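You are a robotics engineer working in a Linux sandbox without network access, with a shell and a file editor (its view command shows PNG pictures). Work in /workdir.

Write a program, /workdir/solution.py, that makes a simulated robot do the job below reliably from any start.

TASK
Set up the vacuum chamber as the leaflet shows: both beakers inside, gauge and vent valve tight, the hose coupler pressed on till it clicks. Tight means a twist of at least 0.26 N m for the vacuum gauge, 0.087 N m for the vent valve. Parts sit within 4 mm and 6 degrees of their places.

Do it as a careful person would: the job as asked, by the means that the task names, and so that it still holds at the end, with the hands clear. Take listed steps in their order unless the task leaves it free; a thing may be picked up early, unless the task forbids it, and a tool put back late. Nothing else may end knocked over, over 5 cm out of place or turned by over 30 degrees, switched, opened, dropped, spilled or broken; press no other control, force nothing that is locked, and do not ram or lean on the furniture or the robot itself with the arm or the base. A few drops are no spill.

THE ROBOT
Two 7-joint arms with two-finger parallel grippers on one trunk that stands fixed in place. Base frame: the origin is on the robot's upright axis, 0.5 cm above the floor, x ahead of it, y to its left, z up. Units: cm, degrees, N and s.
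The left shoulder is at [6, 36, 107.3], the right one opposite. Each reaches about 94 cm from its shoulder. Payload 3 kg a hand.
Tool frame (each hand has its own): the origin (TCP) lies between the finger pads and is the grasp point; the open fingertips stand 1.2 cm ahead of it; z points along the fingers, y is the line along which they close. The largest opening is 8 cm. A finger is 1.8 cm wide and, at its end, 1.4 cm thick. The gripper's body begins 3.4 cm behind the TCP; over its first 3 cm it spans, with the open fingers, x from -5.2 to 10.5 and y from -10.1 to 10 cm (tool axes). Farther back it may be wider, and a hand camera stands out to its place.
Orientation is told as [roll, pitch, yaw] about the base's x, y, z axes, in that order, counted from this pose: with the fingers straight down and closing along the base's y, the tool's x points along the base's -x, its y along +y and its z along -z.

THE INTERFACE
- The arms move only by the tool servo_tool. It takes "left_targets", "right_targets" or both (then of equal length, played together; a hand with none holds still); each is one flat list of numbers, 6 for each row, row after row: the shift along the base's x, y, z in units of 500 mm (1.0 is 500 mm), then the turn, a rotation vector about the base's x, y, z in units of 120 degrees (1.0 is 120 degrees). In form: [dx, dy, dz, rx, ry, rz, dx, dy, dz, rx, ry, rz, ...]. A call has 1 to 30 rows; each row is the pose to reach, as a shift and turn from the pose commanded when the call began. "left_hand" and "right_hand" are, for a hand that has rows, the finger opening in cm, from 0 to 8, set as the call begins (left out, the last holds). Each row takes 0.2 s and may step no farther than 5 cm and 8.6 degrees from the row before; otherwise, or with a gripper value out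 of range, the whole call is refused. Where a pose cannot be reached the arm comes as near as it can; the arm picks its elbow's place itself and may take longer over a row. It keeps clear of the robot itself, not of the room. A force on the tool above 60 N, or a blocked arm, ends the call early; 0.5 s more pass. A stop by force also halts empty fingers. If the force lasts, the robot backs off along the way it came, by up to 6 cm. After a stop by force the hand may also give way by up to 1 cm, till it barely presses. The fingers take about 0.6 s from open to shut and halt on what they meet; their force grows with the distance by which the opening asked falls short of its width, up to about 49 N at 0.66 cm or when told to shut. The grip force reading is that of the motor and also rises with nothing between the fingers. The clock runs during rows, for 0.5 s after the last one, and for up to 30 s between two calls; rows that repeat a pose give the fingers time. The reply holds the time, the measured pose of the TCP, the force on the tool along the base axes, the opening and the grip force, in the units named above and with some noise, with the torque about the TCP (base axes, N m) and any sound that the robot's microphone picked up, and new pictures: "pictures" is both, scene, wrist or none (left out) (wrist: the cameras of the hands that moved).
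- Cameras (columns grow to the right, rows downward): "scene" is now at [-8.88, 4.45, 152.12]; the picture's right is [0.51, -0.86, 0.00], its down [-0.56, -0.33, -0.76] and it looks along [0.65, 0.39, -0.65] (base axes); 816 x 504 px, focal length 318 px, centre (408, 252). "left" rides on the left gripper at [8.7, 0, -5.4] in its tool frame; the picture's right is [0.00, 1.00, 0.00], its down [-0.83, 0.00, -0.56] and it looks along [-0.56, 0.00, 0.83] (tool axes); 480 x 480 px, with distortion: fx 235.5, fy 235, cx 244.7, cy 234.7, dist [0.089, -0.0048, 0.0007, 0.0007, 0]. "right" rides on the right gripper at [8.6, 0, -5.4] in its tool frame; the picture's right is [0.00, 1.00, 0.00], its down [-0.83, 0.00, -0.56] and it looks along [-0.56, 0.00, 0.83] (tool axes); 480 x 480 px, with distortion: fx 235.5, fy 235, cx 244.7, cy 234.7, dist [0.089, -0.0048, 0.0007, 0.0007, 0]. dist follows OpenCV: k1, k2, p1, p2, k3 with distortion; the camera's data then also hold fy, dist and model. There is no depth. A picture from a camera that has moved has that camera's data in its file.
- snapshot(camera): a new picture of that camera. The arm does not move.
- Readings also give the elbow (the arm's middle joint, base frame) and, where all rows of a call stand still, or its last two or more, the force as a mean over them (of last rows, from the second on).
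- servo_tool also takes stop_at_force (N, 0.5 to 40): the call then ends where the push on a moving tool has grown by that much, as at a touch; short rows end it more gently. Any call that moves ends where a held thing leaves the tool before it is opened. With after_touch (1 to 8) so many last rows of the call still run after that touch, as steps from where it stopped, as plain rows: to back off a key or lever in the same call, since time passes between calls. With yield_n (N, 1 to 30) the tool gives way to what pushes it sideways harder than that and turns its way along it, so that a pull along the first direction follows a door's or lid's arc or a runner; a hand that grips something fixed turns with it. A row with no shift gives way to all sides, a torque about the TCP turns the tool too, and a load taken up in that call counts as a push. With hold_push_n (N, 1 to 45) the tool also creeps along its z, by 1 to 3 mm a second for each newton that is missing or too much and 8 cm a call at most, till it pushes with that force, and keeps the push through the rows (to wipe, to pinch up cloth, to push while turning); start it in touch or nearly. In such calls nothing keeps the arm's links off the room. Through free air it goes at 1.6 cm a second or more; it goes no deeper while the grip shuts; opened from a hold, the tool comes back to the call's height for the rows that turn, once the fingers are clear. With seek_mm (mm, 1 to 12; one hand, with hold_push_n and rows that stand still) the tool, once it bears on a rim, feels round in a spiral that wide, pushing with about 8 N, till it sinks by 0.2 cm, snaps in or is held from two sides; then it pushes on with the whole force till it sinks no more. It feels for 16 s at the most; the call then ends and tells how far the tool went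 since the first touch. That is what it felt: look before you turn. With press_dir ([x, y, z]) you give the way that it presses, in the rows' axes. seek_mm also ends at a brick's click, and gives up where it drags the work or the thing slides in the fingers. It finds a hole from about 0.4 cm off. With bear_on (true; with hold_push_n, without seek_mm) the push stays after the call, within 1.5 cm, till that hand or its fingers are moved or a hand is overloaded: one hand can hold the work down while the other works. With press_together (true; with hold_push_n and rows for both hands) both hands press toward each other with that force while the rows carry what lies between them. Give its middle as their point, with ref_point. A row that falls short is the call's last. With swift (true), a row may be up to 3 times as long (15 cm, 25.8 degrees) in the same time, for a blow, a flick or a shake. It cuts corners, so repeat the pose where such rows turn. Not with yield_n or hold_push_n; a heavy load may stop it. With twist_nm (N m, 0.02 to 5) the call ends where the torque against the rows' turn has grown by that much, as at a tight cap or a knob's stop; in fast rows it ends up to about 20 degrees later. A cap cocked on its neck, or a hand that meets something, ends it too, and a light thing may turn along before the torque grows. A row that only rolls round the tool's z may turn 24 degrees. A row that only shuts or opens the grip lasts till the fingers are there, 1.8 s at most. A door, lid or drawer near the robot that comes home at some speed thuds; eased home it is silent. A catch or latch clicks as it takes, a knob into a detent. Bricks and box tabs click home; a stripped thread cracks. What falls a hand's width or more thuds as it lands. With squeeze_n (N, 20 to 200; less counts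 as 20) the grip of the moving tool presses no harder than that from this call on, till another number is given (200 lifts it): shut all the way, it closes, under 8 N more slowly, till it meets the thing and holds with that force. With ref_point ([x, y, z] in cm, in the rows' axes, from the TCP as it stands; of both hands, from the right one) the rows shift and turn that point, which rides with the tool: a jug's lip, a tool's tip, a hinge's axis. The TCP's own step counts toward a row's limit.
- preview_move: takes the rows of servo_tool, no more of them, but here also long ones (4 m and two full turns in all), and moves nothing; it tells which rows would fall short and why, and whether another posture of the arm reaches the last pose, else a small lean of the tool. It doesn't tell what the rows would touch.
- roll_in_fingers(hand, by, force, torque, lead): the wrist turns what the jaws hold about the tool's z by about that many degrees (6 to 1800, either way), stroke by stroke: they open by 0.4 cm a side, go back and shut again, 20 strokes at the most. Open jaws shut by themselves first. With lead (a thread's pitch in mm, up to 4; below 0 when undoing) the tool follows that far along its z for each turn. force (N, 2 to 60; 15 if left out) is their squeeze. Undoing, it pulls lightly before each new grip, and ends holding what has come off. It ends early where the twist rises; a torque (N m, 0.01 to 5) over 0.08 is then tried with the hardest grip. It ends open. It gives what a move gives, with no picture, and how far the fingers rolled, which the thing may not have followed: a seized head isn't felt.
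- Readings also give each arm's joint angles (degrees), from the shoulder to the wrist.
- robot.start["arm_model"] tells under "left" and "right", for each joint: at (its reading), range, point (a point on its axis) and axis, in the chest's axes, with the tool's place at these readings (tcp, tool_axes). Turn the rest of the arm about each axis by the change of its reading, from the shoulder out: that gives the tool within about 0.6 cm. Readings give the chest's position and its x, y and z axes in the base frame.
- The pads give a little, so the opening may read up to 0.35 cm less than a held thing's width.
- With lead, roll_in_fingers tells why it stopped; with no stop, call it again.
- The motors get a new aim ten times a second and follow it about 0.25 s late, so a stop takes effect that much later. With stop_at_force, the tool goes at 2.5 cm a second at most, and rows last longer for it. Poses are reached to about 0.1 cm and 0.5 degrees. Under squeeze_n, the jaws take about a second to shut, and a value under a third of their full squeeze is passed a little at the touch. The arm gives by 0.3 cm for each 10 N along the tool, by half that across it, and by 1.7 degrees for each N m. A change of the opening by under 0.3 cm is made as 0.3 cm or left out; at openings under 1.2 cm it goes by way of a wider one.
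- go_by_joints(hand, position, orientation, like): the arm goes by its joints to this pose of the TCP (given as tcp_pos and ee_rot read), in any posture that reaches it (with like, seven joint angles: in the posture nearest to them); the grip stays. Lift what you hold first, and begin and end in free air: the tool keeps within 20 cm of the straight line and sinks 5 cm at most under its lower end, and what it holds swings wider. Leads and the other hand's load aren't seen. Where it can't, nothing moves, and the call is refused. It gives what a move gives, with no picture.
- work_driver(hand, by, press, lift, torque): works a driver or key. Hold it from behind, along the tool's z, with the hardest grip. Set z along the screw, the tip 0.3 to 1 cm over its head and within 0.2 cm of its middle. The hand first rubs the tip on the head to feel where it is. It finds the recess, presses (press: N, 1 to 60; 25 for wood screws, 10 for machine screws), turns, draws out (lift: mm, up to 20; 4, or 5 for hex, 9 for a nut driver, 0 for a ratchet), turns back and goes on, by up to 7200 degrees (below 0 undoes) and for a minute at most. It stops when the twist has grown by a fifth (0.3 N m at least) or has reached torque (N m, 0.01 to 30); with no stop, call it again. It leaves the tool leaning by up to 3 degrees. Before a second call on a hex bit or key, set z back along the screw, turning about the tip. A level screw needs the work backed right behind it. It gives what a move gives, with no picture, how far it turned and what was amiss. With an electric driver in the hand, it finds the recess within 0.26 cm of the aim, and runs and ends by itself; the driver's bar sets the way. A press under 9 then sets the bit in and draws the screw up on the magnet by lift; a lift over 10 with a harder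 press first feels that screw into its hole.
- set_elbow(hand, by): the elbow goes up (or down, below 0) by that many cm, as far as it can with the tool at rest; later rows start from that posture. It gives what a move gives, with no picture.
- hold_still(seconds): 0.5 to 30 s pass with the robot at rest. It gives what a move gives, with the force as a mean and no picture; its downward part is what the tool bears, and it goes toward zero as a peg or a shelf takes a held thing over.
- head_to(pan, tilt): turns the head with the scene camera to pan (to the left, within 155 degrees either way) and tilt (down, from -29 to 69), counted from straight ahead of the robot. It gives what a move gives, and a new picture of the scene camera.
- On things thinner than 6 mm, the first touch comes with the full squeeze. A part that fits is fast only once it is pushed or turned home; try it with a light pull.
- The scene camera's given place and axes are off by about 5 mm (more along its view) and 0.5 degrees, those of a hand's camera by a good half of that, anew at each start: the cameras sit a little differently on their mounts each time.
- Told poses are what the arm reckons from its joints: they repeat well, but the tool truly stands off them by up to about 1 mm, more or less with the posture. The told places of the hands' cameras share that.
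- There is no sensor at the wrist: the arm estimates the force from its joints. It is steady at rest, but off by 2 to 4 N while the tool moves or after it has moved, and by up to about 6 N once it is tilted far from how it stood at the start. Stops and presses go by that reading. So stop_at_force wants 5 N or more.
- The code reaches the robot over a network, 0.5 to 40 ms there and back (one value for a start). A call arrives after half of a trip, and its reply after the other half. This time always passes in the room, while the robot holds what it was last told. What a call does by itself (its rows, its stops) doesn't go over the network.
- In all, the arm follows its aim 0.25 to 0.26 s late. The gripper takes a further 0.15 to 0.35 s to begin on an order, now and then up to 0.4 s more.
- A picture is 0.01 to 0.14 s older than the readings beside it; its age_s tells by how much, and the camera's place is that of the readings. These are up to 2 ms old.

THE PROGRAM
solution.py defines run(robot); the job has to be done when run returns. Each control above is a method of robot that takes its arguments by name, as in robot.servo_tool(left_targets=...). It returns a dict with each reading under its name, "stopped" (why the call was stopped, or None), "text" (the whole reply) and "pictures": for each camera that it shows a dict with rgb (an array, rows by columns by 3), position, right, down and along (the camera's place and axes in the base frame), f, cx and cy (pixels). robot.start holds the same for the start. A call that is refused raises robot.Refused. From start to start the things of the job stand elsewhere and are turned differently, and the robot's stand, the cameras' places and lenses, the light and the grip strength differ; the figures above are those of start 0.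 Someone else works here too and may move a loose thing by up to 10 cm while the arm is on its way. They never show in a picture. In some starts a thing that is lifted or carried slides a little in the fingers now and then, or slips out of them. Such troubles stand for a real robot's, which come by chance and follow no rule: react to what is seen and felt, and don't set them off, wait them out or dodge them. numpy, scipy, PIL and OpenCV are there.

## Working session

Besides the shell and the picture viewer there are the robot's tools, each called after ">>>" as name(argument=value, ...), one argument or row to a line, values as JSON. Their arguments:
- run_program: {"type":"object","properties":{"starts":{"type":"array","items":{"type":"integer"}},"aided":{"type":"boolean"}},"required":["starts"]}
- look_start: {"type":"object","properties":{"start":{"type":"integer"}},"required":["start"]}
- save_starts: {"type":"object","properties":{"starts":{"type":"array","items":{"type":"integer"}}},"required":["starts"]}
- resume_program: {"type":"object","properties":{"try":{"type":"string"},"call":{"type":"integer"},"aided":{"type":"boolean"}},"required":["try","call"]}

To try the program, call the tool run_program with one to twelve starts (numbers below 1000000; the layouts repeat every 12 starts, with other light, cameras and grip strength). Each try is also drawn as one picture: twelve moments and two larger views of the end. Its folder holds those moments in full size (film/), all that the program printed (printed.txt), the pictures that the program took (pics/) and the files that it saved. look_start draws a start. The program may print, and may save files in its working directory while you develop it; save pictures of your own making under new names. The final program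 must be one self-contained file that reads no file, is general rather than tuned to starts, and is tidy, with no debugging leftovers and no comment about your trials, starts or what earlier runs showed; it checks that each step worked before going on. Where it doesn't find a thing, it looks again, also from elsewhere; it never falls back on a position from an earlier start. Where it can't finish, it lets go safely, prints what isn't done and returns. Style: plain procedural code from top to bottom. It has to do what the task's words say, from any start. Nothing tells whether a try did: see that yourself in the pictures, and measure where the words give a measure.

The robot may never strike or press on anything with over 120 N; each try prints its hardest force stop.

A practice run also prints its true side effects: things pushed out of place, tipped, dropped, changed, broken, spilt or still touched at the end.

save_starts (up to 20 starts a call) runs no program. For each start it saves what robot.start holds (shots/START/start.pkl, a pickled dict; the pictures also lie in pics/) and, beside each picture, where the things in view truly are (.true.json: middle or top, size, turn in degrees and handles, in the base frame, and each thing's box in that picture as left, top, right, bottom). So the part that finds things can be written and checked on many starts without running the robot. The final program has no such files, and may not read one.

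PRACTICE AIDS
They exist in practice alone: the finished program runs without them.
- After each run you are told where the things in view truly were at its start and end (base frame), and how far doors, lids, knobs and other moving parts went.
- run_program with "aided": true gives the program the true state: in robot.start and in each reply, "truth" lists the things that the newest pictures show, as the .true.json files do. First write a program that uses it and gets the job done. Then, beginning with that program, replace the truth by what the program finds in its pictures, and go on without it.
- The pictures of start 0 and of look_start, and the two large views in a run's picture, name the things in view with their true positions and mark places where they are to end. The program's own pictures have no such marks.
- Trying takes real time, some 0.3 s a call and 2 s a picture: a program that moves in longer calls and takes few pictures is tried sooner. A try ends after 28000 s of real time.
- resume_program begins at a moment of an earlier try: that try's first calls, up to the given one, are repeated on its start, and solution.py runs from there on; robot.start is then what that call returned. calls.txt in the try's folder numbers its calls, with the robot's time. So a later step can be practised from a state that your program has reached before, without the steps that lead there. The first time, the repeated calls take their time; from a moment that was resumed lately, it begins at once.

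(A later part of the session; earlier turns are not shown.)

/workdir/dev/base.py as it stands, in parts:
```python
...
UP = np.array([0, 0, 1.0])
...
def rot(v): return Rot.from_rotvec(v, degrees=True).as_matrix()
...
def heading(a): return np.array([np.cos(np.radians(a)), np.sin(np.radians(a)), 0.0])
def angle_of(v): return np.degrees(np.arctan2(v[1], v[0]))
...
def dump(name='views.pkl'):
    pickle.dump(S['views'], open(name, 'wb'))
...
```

View /workdir/pics/m.png

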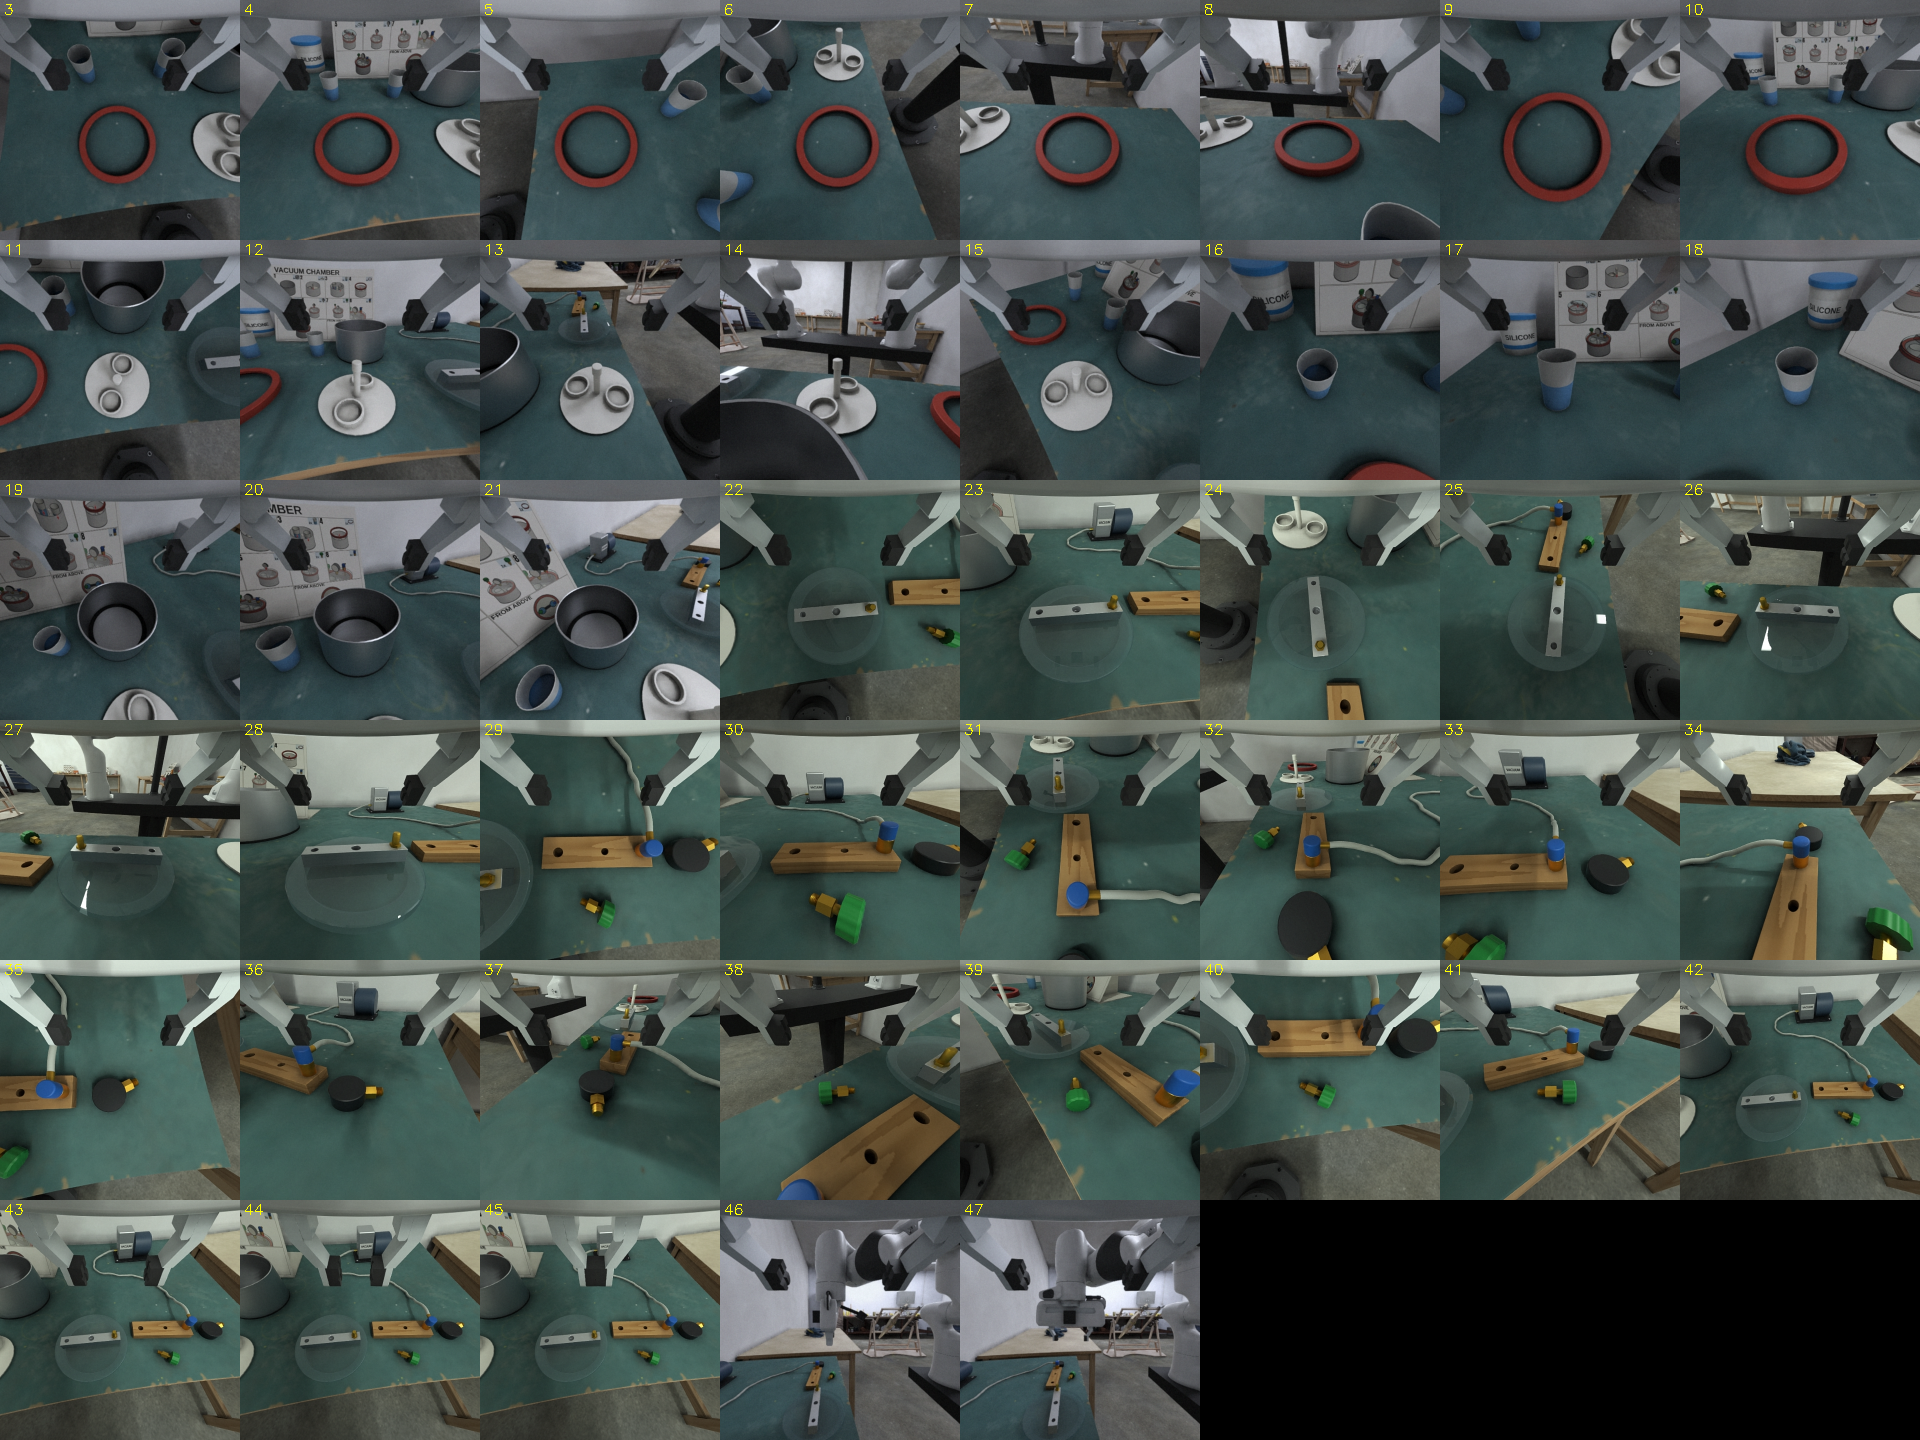

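```bash
cd /workdir/dev; cat > zoom.py <<'E'
import pickle,cv2,numpy as np,sys
def crop(v,P,half,size=440):
    Rc=np.array([v['right'],v['down'],v['along']]); q=Rc@(np.array(P)-v['position']); 
    x=q[:2]/q[2]; r2=x@x; k=v.get('dist',[0,0]); x=x*(1+k[0]*r2+k[1]*r2*r2)
    u=x*v['f']+[v['cx'],v['cy']]; h=half*v['f']/q[2]
    s=size/(2*h); M=np.array([[-s,0,size/2+s*u[0]],[0,-s,size/2+s*u[1]]])
    im=cv2.warpAffine(v['rgb'][:,:,::-1].copy(),M,(size,size),flags=cv2.INTER_CUBIC)
    return np.clip(255*(im/255.)**0.75,0,255).astype(np.uint8)
def sheet(ims,cols,out='/workdir/pics/m.png'):
    ims=list(ims)
    while len(ims)%cols: ims.append(ims[0]*0)
    cv2.imwrite(out,np.vstack([np.hstack(ims[i:i+cols]) for i in range(0,len(ims),cols)]))
if __name__=='__main__':
    V=pickle.load(open('../runs/006_start7/views.pkl','rb'))
    L=[(8,[62.6,40.1,75],11),(13,[62.2,13.6,77],9),(12,[62.2,13.6,77],9),(17,[81.4,48.7,78.3],5),
       (22,[67,-13.6,77.8],3),(28,[67,-13.6,76],11),(24,[67.7,-20,78],3),(20,[84.3,12.4,80],11),
       (32,[71.8,-39.8,78.3],3.5),(36,[71.3,-47.6,75.4],4.5),(41,[63.1,-32.9,75.8],3),(30,[63.1,-32.9,75.8],3),
       (29,[71,-27,76.3],3),(39,[63.1,-32.9,75.8],3),(46,[60,-12,106],14),(47,[62,-12,106],14)]
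    sheet([crop(V[i],P,h) for i,P,h in L],4)
E
python3 zoom.py
```

```text
(no output)
```

View /workdir/pics/m.png

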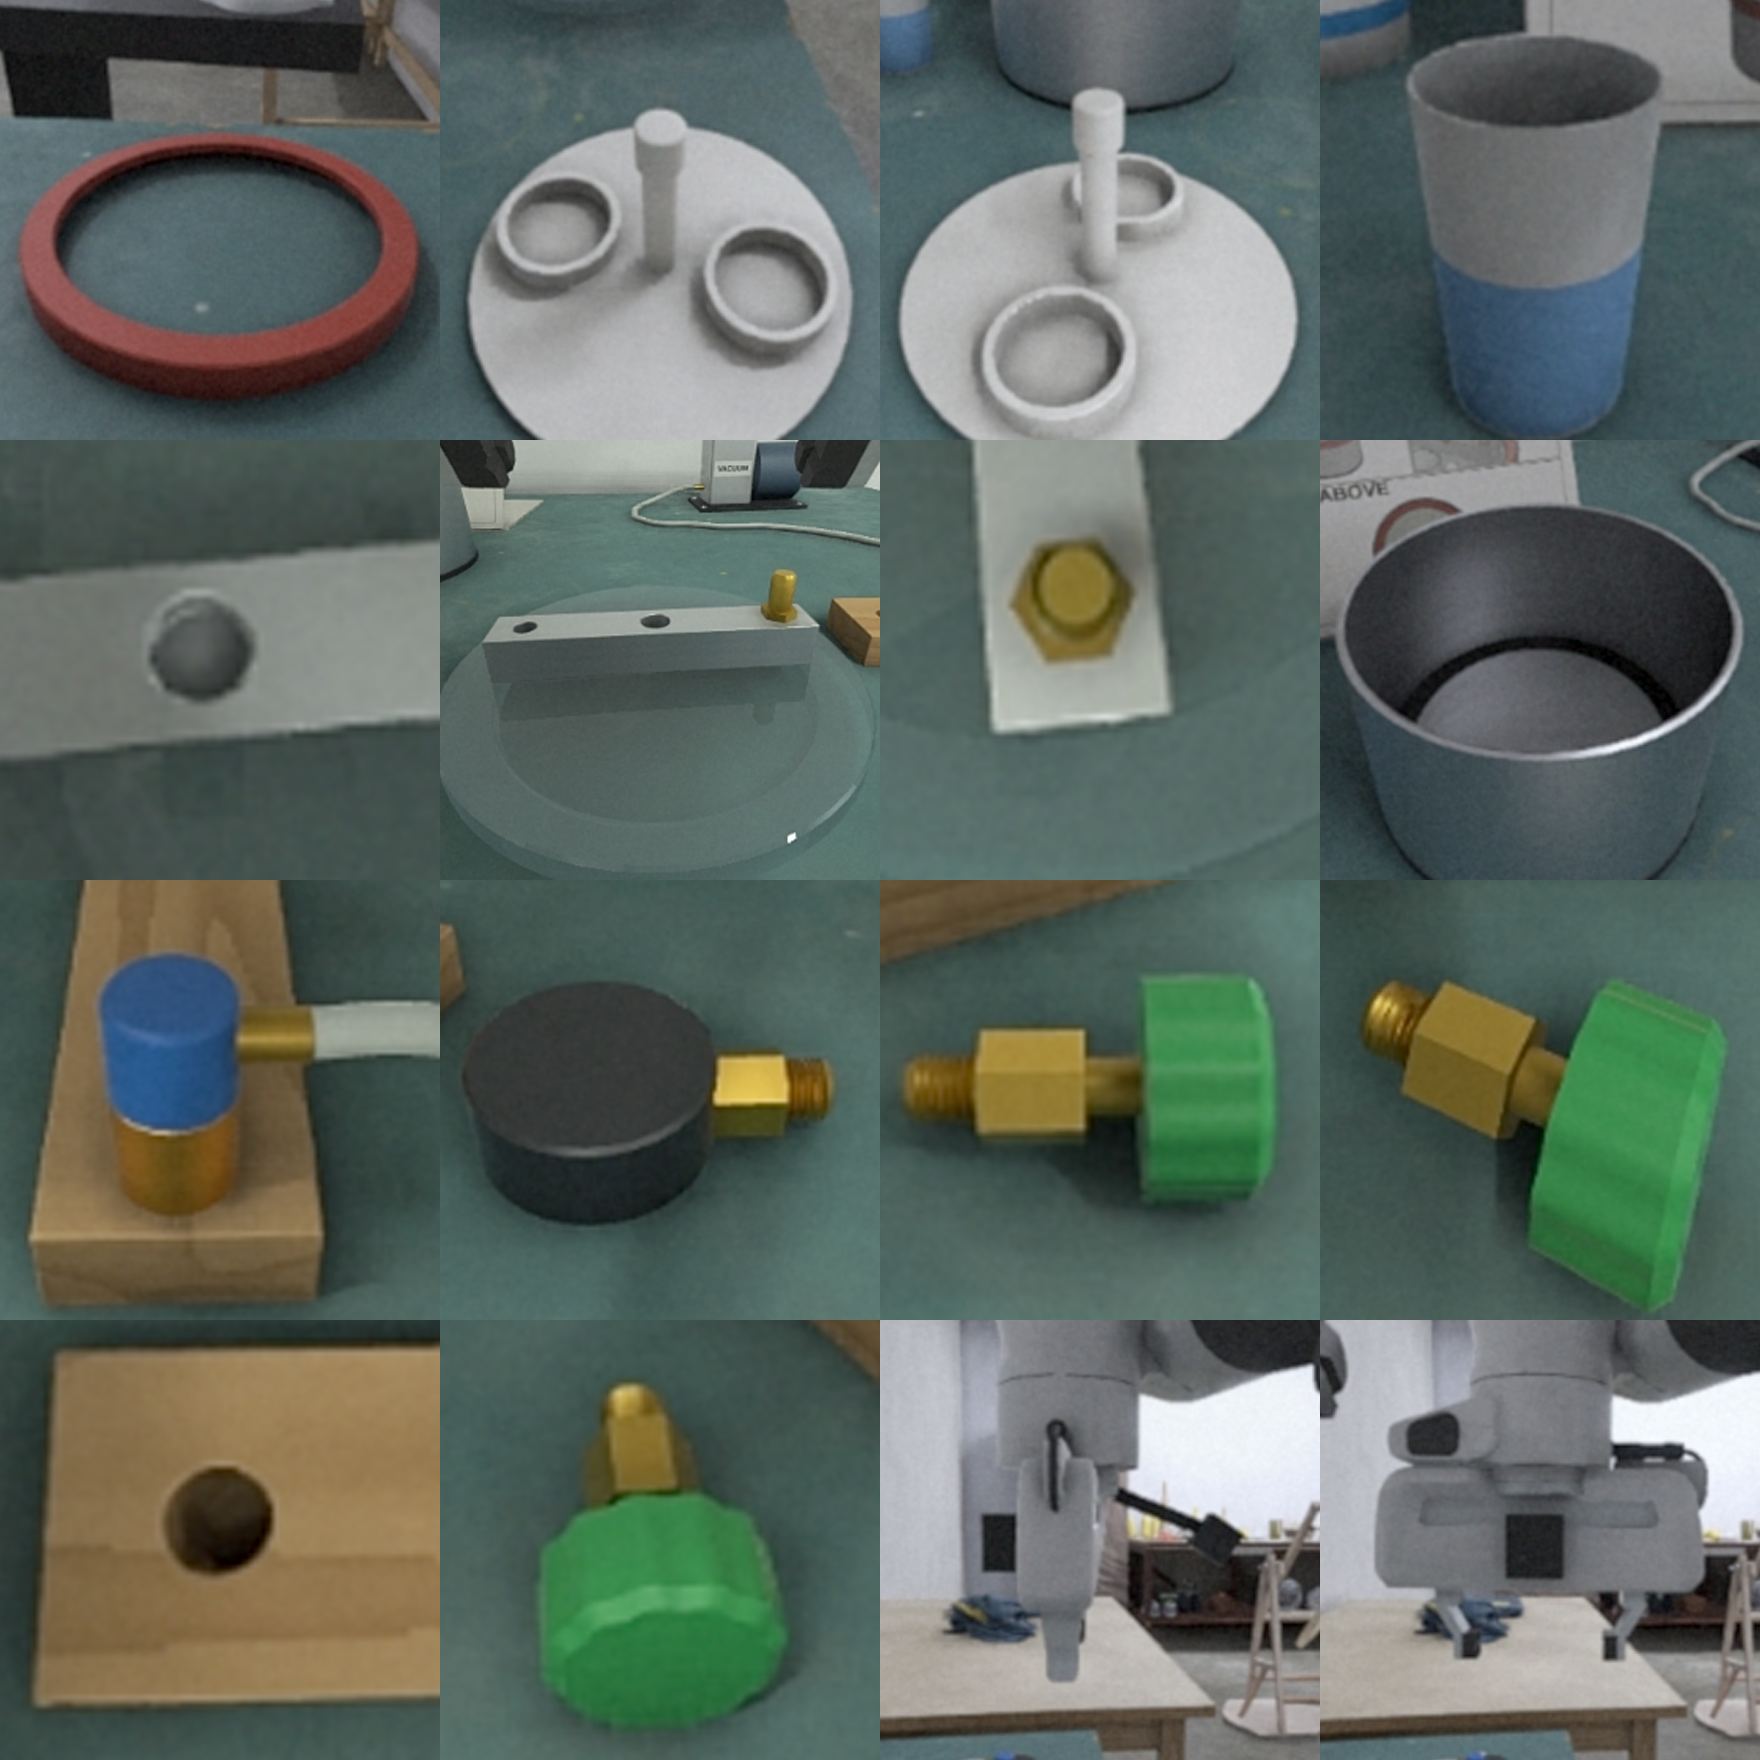

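```bash
cd /workdir/dev; cat > fit0.py <<'E'
import numpy as np, cv2, pickle
from base import *
CAL = {'left': np.zeros(6), 'right': np.zeros(6), 'scene': np.zeros(6)}
LIGHT = np.array([0.58, 0.58, 0.58]); RED = np.array([0.82, -0.41, -0.41]); GREEN = np.array([-0.5, 0.8, -0.3])
BLUE = np.array([-0.6, -0.17, 0.78]); BRASS = np.array([0.7, 0.1, -0.7]); ANY = np.zeros(3)

def camera(view, cal=None):
    cal = CAL[view['cam']] if cal is None else cal
    A = np.array([view['right'], view['down'], view['along']]).T
    return view['position'] + A @ cal[:3], A @ rot(cal[3:])

def project(view, P, cal=None):
    eye, A = camera(view, cal)
    q = (P - eye) @ A
    z = np.maximum(q[..., 2], 0.5)
    x, y = q[..., 0] / z, q[..., 1] / z
    k1, k2, p1, p2 = view.get('dist', np.zeros(5))[:4]
    r2 = np.minimum(x * x + y * y, 4.0)
    g = 1 + r2 * (k1 + k2 * r2)
    u = x * g + 2 * p1 * x * y + p2 * (r2 + 2 * x * x)
    v = y * g + p1 * (r2 + 2 * y * y) + 2 * p2 * x * y
    return np.stack([u * view['f'] + view['cx'], v * view.get('fy', view['f']) + view['cy']], -1)

def prepare(view):
    if 'img' in view: return view
    view['img'] = cv2.GaussianBlur(view['rgb'].astype(np.float32), (0, 0), 0.6)
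    free = np.zeros(view['rgb'].shape[:2], np.uint8)
    free[2:-2, 2:-2] = 1
    if view['cam'] != 'scene':
        g = view['gap'] / 2
        solids = [[(x, s * (g + y), z) for x in (-w, w) for y in ys] for s in (-1, 1) for w, ys, z in
                  [(1.0, (-0.1, 1.0), 1.2), (1.05, (-0.1, 1.6), -1.0), (1.25, (0.2, 2.9), -3.6)]]
        for a, b in ((0, 1), (1, 2), (3, 4), (4, 5)):
            uv = project(view, view['tcp'] + np.array(solids[a] + solids[b]) @ view['tool'].T)
            cv2.fillConvexPoly(free, cv2.convexHull(np.round(uv).astype(np.int32)), 0)
        free[430:] = 0
        free = cv2.erode(free, np.ones((9, 9), np.uint8))
    view['free'] = free
    return view

def ring(c, r, w, eye, part='all', n=36, frame=np.eye(3)):
    """edge points of a circle; w: the colour that rises toward its middle"""
    a = (np.arange(n) + 0.5) * 2 * np.pi / n
    out = np.stack([np.cos(a), np.sin(a), 0 * a], 1) @ frame.T
    P = np.asarray(c, float) + r * out
    e = eye - P
    facing = np.sum(out * e, 1) / np.linalg.norm(e, axis=1)
    seen = {'all': facing < 2, 'near': facing > 0.08, 'far': facing < -0.08}[part]
    if part == 'all': pass
    return P, np.cross(frame[:, 2], out), -out, np.tile(w, (n, 1)), seen

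def line(a, b, inward, w, n=8, seen=True):
    a, b = np.asarray(a, float), np.asarray(b, float)
    t = ((np.arange(n) + 0.5) / n)[:, None]
    one = np.ones((n, 1))
    return a + t * (b - a), one * (b - a) / np.linalg.norm(b - a), one * inward, one * w, np.full(n, bool(seen))

def sides(c0, r0, c1, r1, w, eye, n=6):
    c0, c1 = np.asarray(c0, float), np.asarray(c1, float)
    L = np.linalg.norm(c1 - c0); ax = (c1 - c0) / L
    e = eye - c0; h = e @ ax; e = e - h * ax; D = np.linalg.norm(e); e = e / D
    cos = (r0 + (r1 - r0) * h / L) / D
    ok = abs(cos) < 0.9
    cos = np.clip(cos, -0.9, 0.9)
    outs = [cos * e + s * np.sqrt(1 - cos * cos) * np.cross(ax, e) for s in (-1, 1)]
    return join([line(c0 + r0 * o, c1 + r1 * o, -o, w, n, ok) for o in outs])

def join(parts): return tuple(np.concatenate(x) for x in zip(*parts))

def hide(edges, eye, c, r, z0, z1):
    """marks points that lie behind an upright cylinder"""
    P = edges[0]
    t = np.linspace(0, 1, 12)[:, None, None]
    d = eye - P
    dz = np.where(np.abs(d[:, 2]) < 1e-6, 1e-6, d[:, 2])
    s0, s1 = np.sort(np.clip([(z0 - P[:, 2]) / dz, (z1 - P[:, 2]) / dz], 0, 1), 0)
    s = np.clip(np.sum((np.asarray(c)[:2] - P[:, :2]) * d[:, :2], 1) / np.maximum(np.sum(d[:, :2] ** 2, 1), 1e-9), s0, s1)
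    behind = (np.linalg.norm(P[:, :2] + s[:, None] * d[:, :2] - np.asarray(c)[:2], axis=1) < r) & (s1 > s0)
    return edges[:4] + (edges[4] & ~behind,)

def outline(obj, view, dims=None, eye=None):
    if eye is None: eye = (camera(view)[0] - obj['p']) @ obj['R']
    return obj['model'](obj['dims'] if dims is None else dims, eye), eye

def measure(obj, view, reach):
    (P, T, N, W, seen), eye = outline(obj, view)
    Pw = obj['p'] + P @ obj['R'].T
    uv = project(view, Pw)
    t = project(view, Pw + 0.02 * T @ obj['R'].T) - uv
    t /= np.maximum(np.linalg.norm(t, axis=1, keepdims=True), 1e-9)
    n = t[:, ::-1] * [1, -1]
    n *= np.where(np.sum(n * (project(view, Pw + 0.02 * N @ obj['R'].T) - uv), 1) < 0, -1, 1)[:, None]
    H, Wd = view['free'].shape
    iu = np.clip(np.round(uv), 0, [Wd - 1, H - 1]).astype(int)
    ce, A = camera(view)
    seen = seen & (view['free'][iu[:, 1], iu[:, 0]] > 0) & ((Pw - ce) @ A[:, 2] > 3)
    s = np.arange(-reach - 1, reach + 1.01, 0.5)
    prof = 0
    for k in (-1.2, 0, 1.2):
        g = (uv[:, None] + s[None, :, None] * n[:, None] + k * t[:, None]).astype(np.float32)
        prof = prof + cv2.remap(view['img'], g[..., 0], g[..., 1], cv2.INTER_CUBIC, borderMode=cv2.BORDER_REPLICATE) / 3
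    grad = prof[:, 2:] - prof[:, :-2]
    resp = np.where(np.any(W != 0, 1)[:, None], np.sum(grad * W[:, None], 2), np.linalg.norm(grad, axis=2))
    a, b, c = resp[:, :-2], resp[:, 1:-1], resp[:, 2:]
    off = s[2:-2]
    score = np.where((b >= a) & (b > c), b, 0) * np.exp(-0.5 * (off / (0.7 * reach)) ** 2)
    i = np.argmax(score, 1); j = np.arange(len(i))
    a, b, c = a[j, i], b[j, i], c[j, i]
    shift = off[i] + 0.25 * (a - c) / np.minimum(a - 2 * b + c, -1e-6)
    strength = np.where(seen & (score[j, i] > 0), b, 0)
    weight = np.clip((strength - 2.0) / 10.0, 0, 1)
    return dict(P=P, eye=eye, n=n, at=np.sum(uv * n, 1) + np.where(weight > 0, shift, 0), weight=weight, seen=seen, uv=uv)

def fit(objs, views, reaches=(6, 4, 3, 2, 2), cal=None):
    """objs: dicts with model, p, R, dims, slack (6 sigmas), dim_slack {name: sigma}; cal: {camera: 6 sigmas}"""
    for v in views: prepare(v)
    keys = []
    for k, o in enumerate(objs):
        keys += [(k, i, s) for i, s in enumerate(o['slack']) if s > 0] + [(k, d, s) for d, s in o.get('dim_slack', {}).items()]
    for c, sig in (cal or {}).items(): keys += [(c, i, s) for i, s in enumerate(sig) if s > 0]
    sigma = np.array([k[2] for k in keys]); total = np.zeros(len(keys))
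    for reach in reaches:
        Js, rs, ws, who = [], [], [], []
        for k, o in enumerate(objs):
            for vi, v in enumerate(views):
                if 'only' in o and vi not in o['only']: continue
                m = measure(o, v, reach)
                use = m['seen']
                if use.sum() < 4: continue
                P, n = m['P'][use], m['n'][use]
                arm = P @ o['R'].T; Pw = o['p'] + arm
                base = np.sum(project(v, Pw) * n, 1)
                J = np.zeros((len(P), len(keys)))
                for col, (owner, what, _) in enumerate(keys):
                    if owner == v['cam']:
                        J[:, col] = np.sum(project(v, Pw, CAL[owner] + 0.01 * np.eye(6)[what]) * n, 1) - base
                    elif owner == k:
                        if isinstance(what, str):
                            Q = o['p'] + o['model'](dict(o['dims'], **{what: o['dims'][what] + 0.01}), m['eye'])[0][use] @ o['R'].T
                        elif what < 3: Q = Pw + 0.01 * np.eye(3)[what]
                        else: Q = Pw + np.cross(np.radians(0.01) * np.eye(3)[what - 3], arm)
                        J[:, col] = np.sum(project(v, Q) * n, 1) - base
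                Js.append(J / 0.01); rs.append(m['at'][use] - base); ws.append(m['weight'][use]); who.append(np.full(len(P), k))
        if not Js: return None
        J, r, w, who = map(np.concatenate, (Js, rs, ws, who))
        step = np.zeros(len(keys))
        for c in (0.6, 0.4, 0.25, 0.25):
            q = w / (1 + ((r - J @ step) / (c * reach)) ** 2) ** 2
            Hs = J.T @ (J * q[:, None]) + np.diag(1 / sigma ** 2)
            step = np.linalg.solve(Hs, J.T @ (q * r) - total / sigma ** 2)
        total += step
        for (owner, what, _), x in zip(keys, step):
            if isinstance(owner, str): CAL[owner][what] += x
            elif isinstance(what, str): objs[owner]['dims'][what] += x
            elif what < 3: objs[owner]['p'] = objs[owner]['p'] + x * np.eye(3)[what]
            else: objs[owner]['R'] = rot(x * np.eye(3)[what - 3]) @ objs[owner]['R']
        left = r - J @ step
    for k, o in enumerate(objs):
        sel = who == k
        good = (np.abs(left[sel]) < 1) & (w[sel] > 0.1)
        o['match'] = good.mean() if sel.any() else 0; o['count'] = int(sel.sum())
        o['rms'] = np.sqrt(np.mean(left[sel][good] ** 2)) if good.any() else 9
    return dict(zip([k[:2] for k in keys], np.sqrt(np.diag(np.linalg.inv(Hs)))))

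def draw(objs, view, size=440, pad=1.25):
    prepare(view)
    ms = [measure(o, view, 2) for o in objs]
    uv = np.concatenate([m['uv'] for m in ms]); lo, hi = uv.min(0), uv.max(0); c = (lo + hi) / 2; s = size / (pad * (hi - lo).max())
    M = np.array([[-s, 0, size / 2 + s * c[0]], [0, -s, size / 2 + s * c[1]]])
    im = cv2.warpAffine(view['rgb'][:, :, ::-1].copy(), M, (size, size), flags=cv2.INTER_CUBIC)
    im = np.clip(255 * (im / 255.) ** 0.75, 0, 255).astype(np.uint8)
    for m in ms:
        err = m['at'] - np.sum(m['uv'] * m['n'], 1)
        for p, e, w in zip(m['uv'][m['seen']], err[m['seen']], m['weight'][m['seen']]):
            q = M @ [p[0], p[1], 1]
            cv2.circle(im, (int(q[0] * 8), int(q[1] * 8)), 10, (0, 255, 0) if abs(e) < 0.7 and w > 0.1 else (255, 0, 255), -1, cv2.LINE_AA, 3)
    return im
E
cat > meas.py <<'E'
from fit0 import *
from zoom import sheet
np.set_printoptions(precision=3,suppress=True,linewidth=200)
V=pickle.load(open('../runs/006_start7/views.pkl','rb'))
X=np.array([1.,0,0]);Y=np.array([0,1.,0]);Z=UP
def gasket(d,eye):
    return join([ring([0,0,d['h']],d['ro'],RED,eye,'far',48),ring([0,0,0],d['ro2'],RED,eye,'near',48),ring([0,0,d['h']],d['ri'],-RED,eye,'near',48),ring([0,0,d['h2']],d['ri'],-RED,eye,'far',48)])
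def carrier(d,eye):
    e=[ring([0,0,d['t']],d['r'],LIGHT,eye,'far',48),ring([0,0,d['t0']],d['r'],LIGHT,eye,'near',48)]
    for s in (-1,1):
        e+= [ring([s*d['s'],0,d['sh']],d['si'],-LIGHT,eye,'all',24),ring([s*d['s'],0,d['sh']],d['so'],LIGHT,eye,'all',24)]
    e=hide(join(e),eye,[0,0],1.2,0.5,9)
    return join([e,ring([0,0,d['h']],d['kr'],ANY,eye,'all',16),sides([0,0,7.4],d['kr'],[0,0,8.8],d['kr'],ANY,eye,4),sides([0,0,2],d['pr'],[0,0,6.5],d['pr'],ANY,eye,6)])
def beaker(d,eye):
    r=lambda z:d['r0']+(d['r1']-d['r0'])*z/8
    return join([ring([0,0,d['h']],d['r1'],LIGHT,eye,'far',24),ring([0,0,d['h']],d['ri'],-LIGHT,eye,'near',24),sides([0,0,.5],r(.5),[0,0,7.5],r(7.5),ANY,eye,10),ring([0,0,d['fill']],r(d['fill']),-BLUE*-1*-1,eye,'near',24),ring([0,0,0],d['r0'],BLUE,eye,'near',24)])
def pot(d,eye):
    return join([ring([0,0,d['h']],d['ro'],LIGHT,eye,'all',60),ring([0,0,d['h']],d['ri'],-LIGHT,eye,'all',60),sides([0,0,1],d['rw'],[0,0,9.5],d['rw'],ANY,eye,10)])
def lid(d,eye):
    L,w,h=d['L'],d['w'],d['h']
    e=[line([-L,s*w,h],[L,s*w,h],-s*Y,LIGHT,24) for s in (-1,1)]+[line([s*L,-w,h],[s*L,w,h],-s*X,LIGHT,5) for s in (-1,1)]
    e+=[ring([d['g'],0,h],d['gr'],-LIGHT,eye,'all',16),ring([d['v'],0,h],d['vr'],-LIGHT,eye,'all',16)]
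    e=hide(join(e),eye,[d['n'],0],0.95,h,6.1)
    return join([e,ring([d['n'],0,d['nh']],d['nr']-0.08,BRASS,eye,'far',12),sides([d['n'],0,4.6],d['nr'],[d['n'],0,5.8],d['nr'],BRASS,eye,5),
       ring([0,0,d['dt']],d['r'],ANY,eye,'far',40),ring([0,0,d['db']],d['r'],ANY,eye,'near',40),line([-L,w,d['bb']],[L,w,d['bb']],Z,ANY,12,eye[1]>4),line([-L,-w,d['bb']],[L,-w,d['bb']],Z,ANY,12,eye[1]<-4),ring([0,0,0],d['sp'],ANY,eye,'near',40)])
def holder(d,eye):
    L,w,h=d['L'],d['w'],d['h']
    e=[line([-L,s*w,h*(eye[1]*s<w)],[L,s*w,h*(eye[1]*s<w)],-s*Y,BRASS,20) for s in (-1,1)]+[line([s*L,-w,h*(eye[0]*s<L)],[s*L,w,h*(eye[0]*s<L)],-s*X,BRASS,8) for s in (-1,1)]
    e+=[ring([d['g'],0,h],d['gr'],-LIGHT,eye,'all',16),ring([d['v'],0,h],d['vr'],-LIGHT,eye,'all',16)]
    return hide(join(e),eye,[6.8,0],1.3,h,6.1)
def coupler(d,eye):
    return join([ring([0,0,d['h']],d['r']-.05,BLUE,eye,'far',20),sides([0,0,2.2],d['r'],[0,0,3.8],d['r'],BLUE,eye,6),ring([0,0,d['m']],d['r'],BLUE,eye,'near',20),sides([0,0,.2],d['r2'],[0,0,1.7],d['r2'],ANY,eye,6),
      sides([0,1.2,d['bz']],d['br'],[0,2.2,d['bz']],d['br'],BRASS,eye,4)])
def ob(model,p,yaw,dims,slack=(1,1,1,0,0,5),fixed=(),only=None,R=None):
    o=dict(model=model,p=np.array(p,float),R=rot(yaw*UP) if R is None else R,dims=dict(dims),slack=slack,dim_slack={k:0.5 for k in dims if k not in fixed})
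    if only: o['only']=only
    return o
def show(o): print(o['model'].__name__,o['p'],round(angle_of(o['R'][:,0]),2),{k:round(float(v),3) for k,v in o['dims'].items()},'match %.2f rms %.2f'%(o['match'],o['rms']))
Tz=74.3
g=ob(gasket,[62.6,40.1,Tz],0,dict(h=1.6,ro=9.3,ro2=9.3,ri=7.6,h2=1.2),(1,1,1,0,0,0),only=range(3,11))
c=ob(carrier,[62.2,13.6,Tz],163,dict(t=0.4,t0=0.,r=7.95,s=4.6,sh=1.7,si=2.1,so=2.5,h=9,kr=0.85,pr=0.6),fixed=('t0',),only=[6,11,12,13,15])
b=ob(beaker,[81.4,48.7,Tz],0,dict(h=8,r0=1.9,r1=2.45,ri=2.35,fill=4),(1,1,1,0,0,0),only=[16,17,18])
p=ob(pot,[84.3,12.4,Tz],0,dict(h=10.5,ro=8.6,ri=8.2,rw=8.5),(1,1,0,0,0,0),only=[19,20,21])
l=ob(lid,[67,-13.6,Tz],-84,dict(L=7.8,w=1.1,h=3.8,g=0,gr=0.7,v=-6.3,vr=0.55,n=6.3,nh=6,nr=0.45,dt=1.6,db=0.6,r=9.6,bb=1.6,sp=7.4),only=range(22,29))
h=ob(holder,[71.1,-33,Tz],-89,dict(L=8.2,w=2.4,h=2,g=-5.7,gr=0.7,v=1,vr=0.55),only=range(29,35))
k=ob(coupler,[71.3,-39.8,76.3],-89,dict(h=4,r=1.05,m=2,r2=1,bz=3,br=0.4),only=range(29,35))
sig=[.3,.3,.3,.4,.4,.4]
for o in (g,c,b,p,l,h,k): o['ds']=o['dim_slack']; o['dim_slack']={}
fit([g,c,p,l,h],V,(8,6,4),cal={'left':sig,'right':sig})
for o in (g,c,b,p,l,h,k): o['dim_slack']=o['ds']
print(fit([g,c,b,p,l,h,k],V,(5,4,3,3,2,2,2),cal={'left':sig,'right':sig})[('left',2)])
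for o in (g,c,b,p,l,h,k): show(o)
print(CAL); pickle.dump(CAL,open('cal7.pkl','wb'))
sheet([draw([o],V[i]) for o,i in [(g,8),(c,13),(c,11),(b,17),(p,20),(l,22),(l,28),(l,24),(h,29),(h,30),(k,32),(k,33)]],4)
E
python3 meas.py
```

```text
0.04390043005795776
gasket [62.509 40.097 74.348] 0.0 {'h': 1.479, 'ro': 9.23, 'ro2': 9.251, 'ri': 7.81, 'h2': 0.985} match 0.93 rms 0.34
carrier [62.124 13.561 74.695] 162.75 {'t': 0.084, 't0': 0.0, 'r': 7.951, 's': 4.597, 'sh': 1.223, 'si': 2.223, 'so': 2.637, 'h': 8.526, 'kr': 0.866, 'pr': 0.685} match 0.95 rms 0.36
beaker [81.38  48.631 74.626] 0.0 {'h': 7.678, 'r0': 2.059, 'r1': 2.616, 'ri': 2.472, 'fill': 4.14} match 0.91 rms 0.33
pot [84.273 12.378 74.3  ] 0.0 {'h': 10.442, 'ro': 8.61, 'ri': 8.279, 'rw': 8.582} match 0.91 rms 0.35
lid [ 66.942 -13.535  74.236] -84.61 {'L': 7.486, 'w': 1.196, 'h': 3.796, 'g': 0.017, 'gr': 0.701, 'v': -5.993, 'vr': 0.518, 'n': 6.014, 'nh': 6.024, 'nr': 0.488, 'dt': 1.592, 'db': 0.522, 'r': 9.541, 'bb': 1.706, 'sp': 7.484} match 0.89 rms 0.36
holder [ 71.146 -32.992  74.338] -89.15 {'L': 8.194, 'w': 2.392, 'h': 1.909, 'g': -5.899, 'gr': 0.721, 'v': 1.222, 'vr': 0.547} match 0.99 rms 0.19
coupler [ 71.244 -39.8    76.344] -89.33 {'h': 3.886, 'r': 1.042, 'm': 2.056, 'r2': 1.047, 'bz': 3.069, 'br': 0.419} match 0.89 rms 0.33
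{'left': array([-0.185,  0.342,  0.105, -0.256,  0.268, -0.145]), 'right': array([-0.167, -0.216, -0.123, -0.072, -0.122,  0.04 ]), 'scene': array([0., 0., 0., 0., 0., 0.])}
```

View /workdir/pics/m.png

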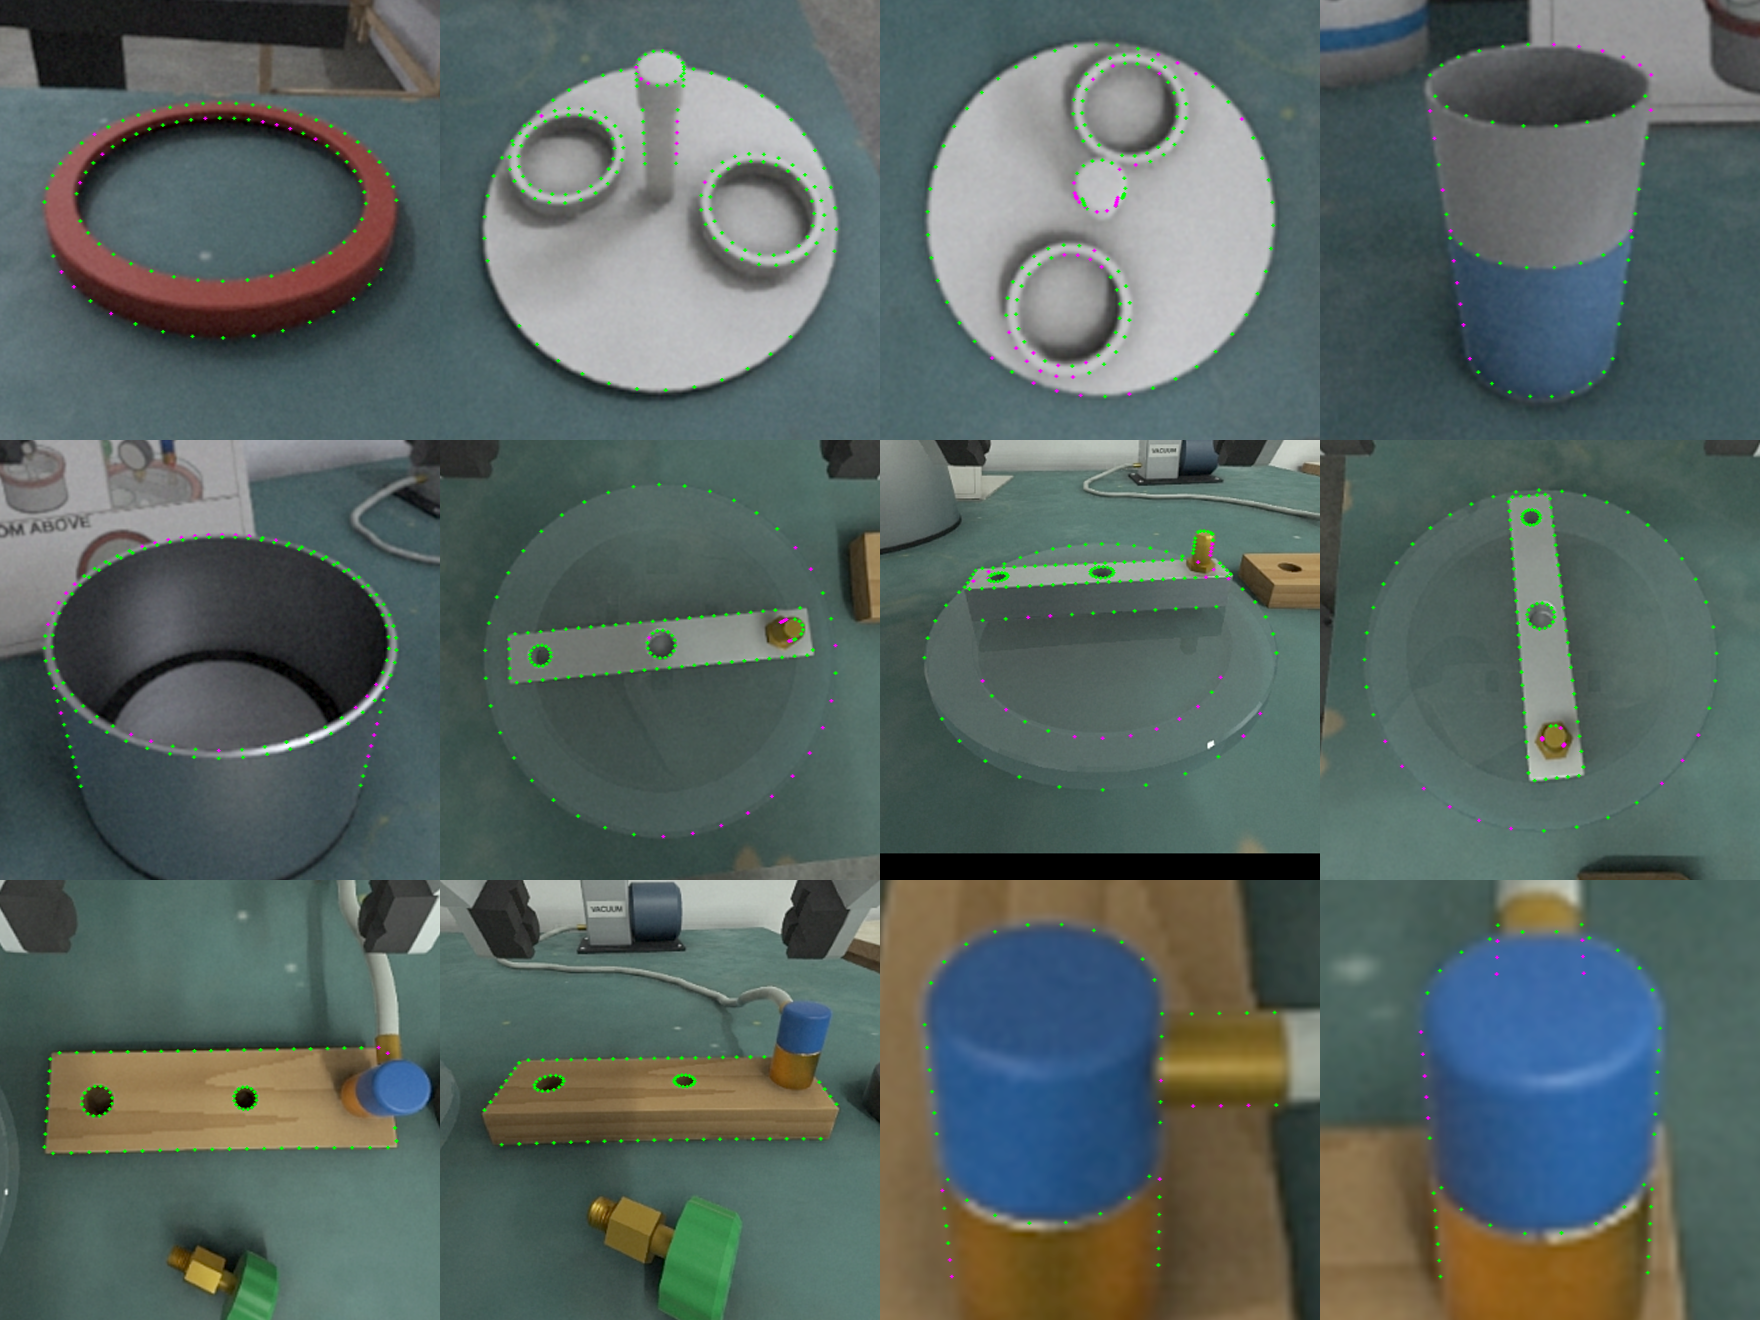

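```bash
cd /workdir/dev; cat > meas2.py <<'E'
from fit0 import *
from zoom import sheet
np.set_printoptions(precision=3,suppress=True,linewidth=200)
V=pickle.load(open('../runs/006_start7/views.pkl','rb')); CAL.update(pickle.load(open('cal7.pkl','rb')))
X=np.array([1.,0,0]);Y=np.array([0,1.,0]);Z=UP
def ends(c0,c1,r,w,eye,n,frame=np.eye(3),cham=0):
    c0,c1=np.array(c0,float),np.array(c1,float); ax=frame[:,2]; out=[]
    for c,s in((c0,-1),(c1,1)):
        P,T,N,W,_=ring(c,r-cham,w,eye,'all',n,frame)
        e=eye-P; e/=np.linalg.norm(e,axis=1,keepdims=True)
        f1=np.sum(-N*e,1); f2=s*e@ax
        out.append((P,T,N-s*ax,W,(f1*f2<0)&(abs(f1)>0.08)))
    return out
FY=np.array([Z,X,Y]).T
def gauge(d,eye):
    c=np.array([0,0,d['c']])
    e=join(ends(c-d['t']*Y,c+d['t']*Y,d['r'],-LIGHT,eye,36,FY)+[sides(c-d['t']*Y,d['r'],c+d['t']*Y,d['r'],-LIGHT,eye,4)])
    e=e[:4]+(e[4]&~((abs(e[0][:,0])<1.2)&(e[0][:,2]<d['c'])),)
    return join([e,sides([0,0,.2],d['tr'],[0,0,.8],d['tr'],BRASS,eye,3),sides([0,0,1.1],d['hr'],[0,0,2.2],d['hr'],BRASS,eye,4),ends([0,0,0],[0,0,1],d['tr']-.1,BRASS,eye,16)[0]])
def valve(d,eye):
    return join([ends([0,0,d['k0']],[0,0,d['k1']],d['r'],GREEN,eye,24)[0],ends([0,0,d['k0']],[0,0,d['k1']],d['r'],GREEN,eye,24,cham=.15)[1],sides([0,0,3.4],d['r'],[0,0,4.5],d['r'],GREEN,eye,5),
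      sides([0,0,.2],d['tr'],[0,0,.8],d['tr'],BRASS,eye,3),sides([0,0,1.1],d['hr'],[0,0,2.2],d['hr'],BRASS,eye,4),ends([0,0,0],[0,0,1],d['tr']-.1,BRASS,eye,16)[0]])
def lying(c,u,half):
    u=heading(u); R=np.array([np.cross(Z,-u),Z,-u]).T
    return np.array(c)+half*u,R
from types import SimpleNamespace
def ob(model,p,R,dims,only): return dict(model=model,p=p,R=R,dims=dims,slack=(1,1,1,5,5,5),dim_slack={k:.3 for k in dims},only=only)
g=ob(gauge,*lying([71.3,-47.6,75.4],-64,3.65),dict(c=4.8,t=1.1,r=2.5,tr=.65,hr=.8),[29,33,35,36,37,30])
v=ob(valve,*lying([63.1,-32.9,75.8],66,2.4),dict(k0=3.2,k1=4.8,r=1.5,tr=.48,hr=.75),[29,30,38,39,40,41])
fit([g,v],V,(6,4,3,2,2))
for o in(g,v): print(o['p'],o['R'][:,2],angle_of(-o['R'][:,2]),o['R'][:,1],{k:round(float(x),3) for k,x in o['dims'].items()},o['match'],o['rms'])
sheet([draw([o],V[i]) for o,i in [(g,35),(g,36),(g,37),(g,29),(v,30),(v,38),(v,40),(v,41)]],4)
E
python3 meas2.py
```

```text
[ 72.915 -50.856  75.364] [-0.45   0.893 -0.001] -63.24823614722998 [-0.001  0.001  1.   ] {'c': 4.812, 't': 1.049, 'r': 2.456, 'tr': 0.621, 'hr': 0.948} 0.7637540453074434 0.394231957179946
[ 64.111 -30.709  75.801] [-0.415 -0.91   0.003] 65.49564669770706 [0.001 0.003 1.   ] {'k0': 3.185, 'k1': 4.763, 'r': 1.507, 'tr': 0.41, 'hr': 0.778} 0.8240740740740741 0.38166069104714684
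```

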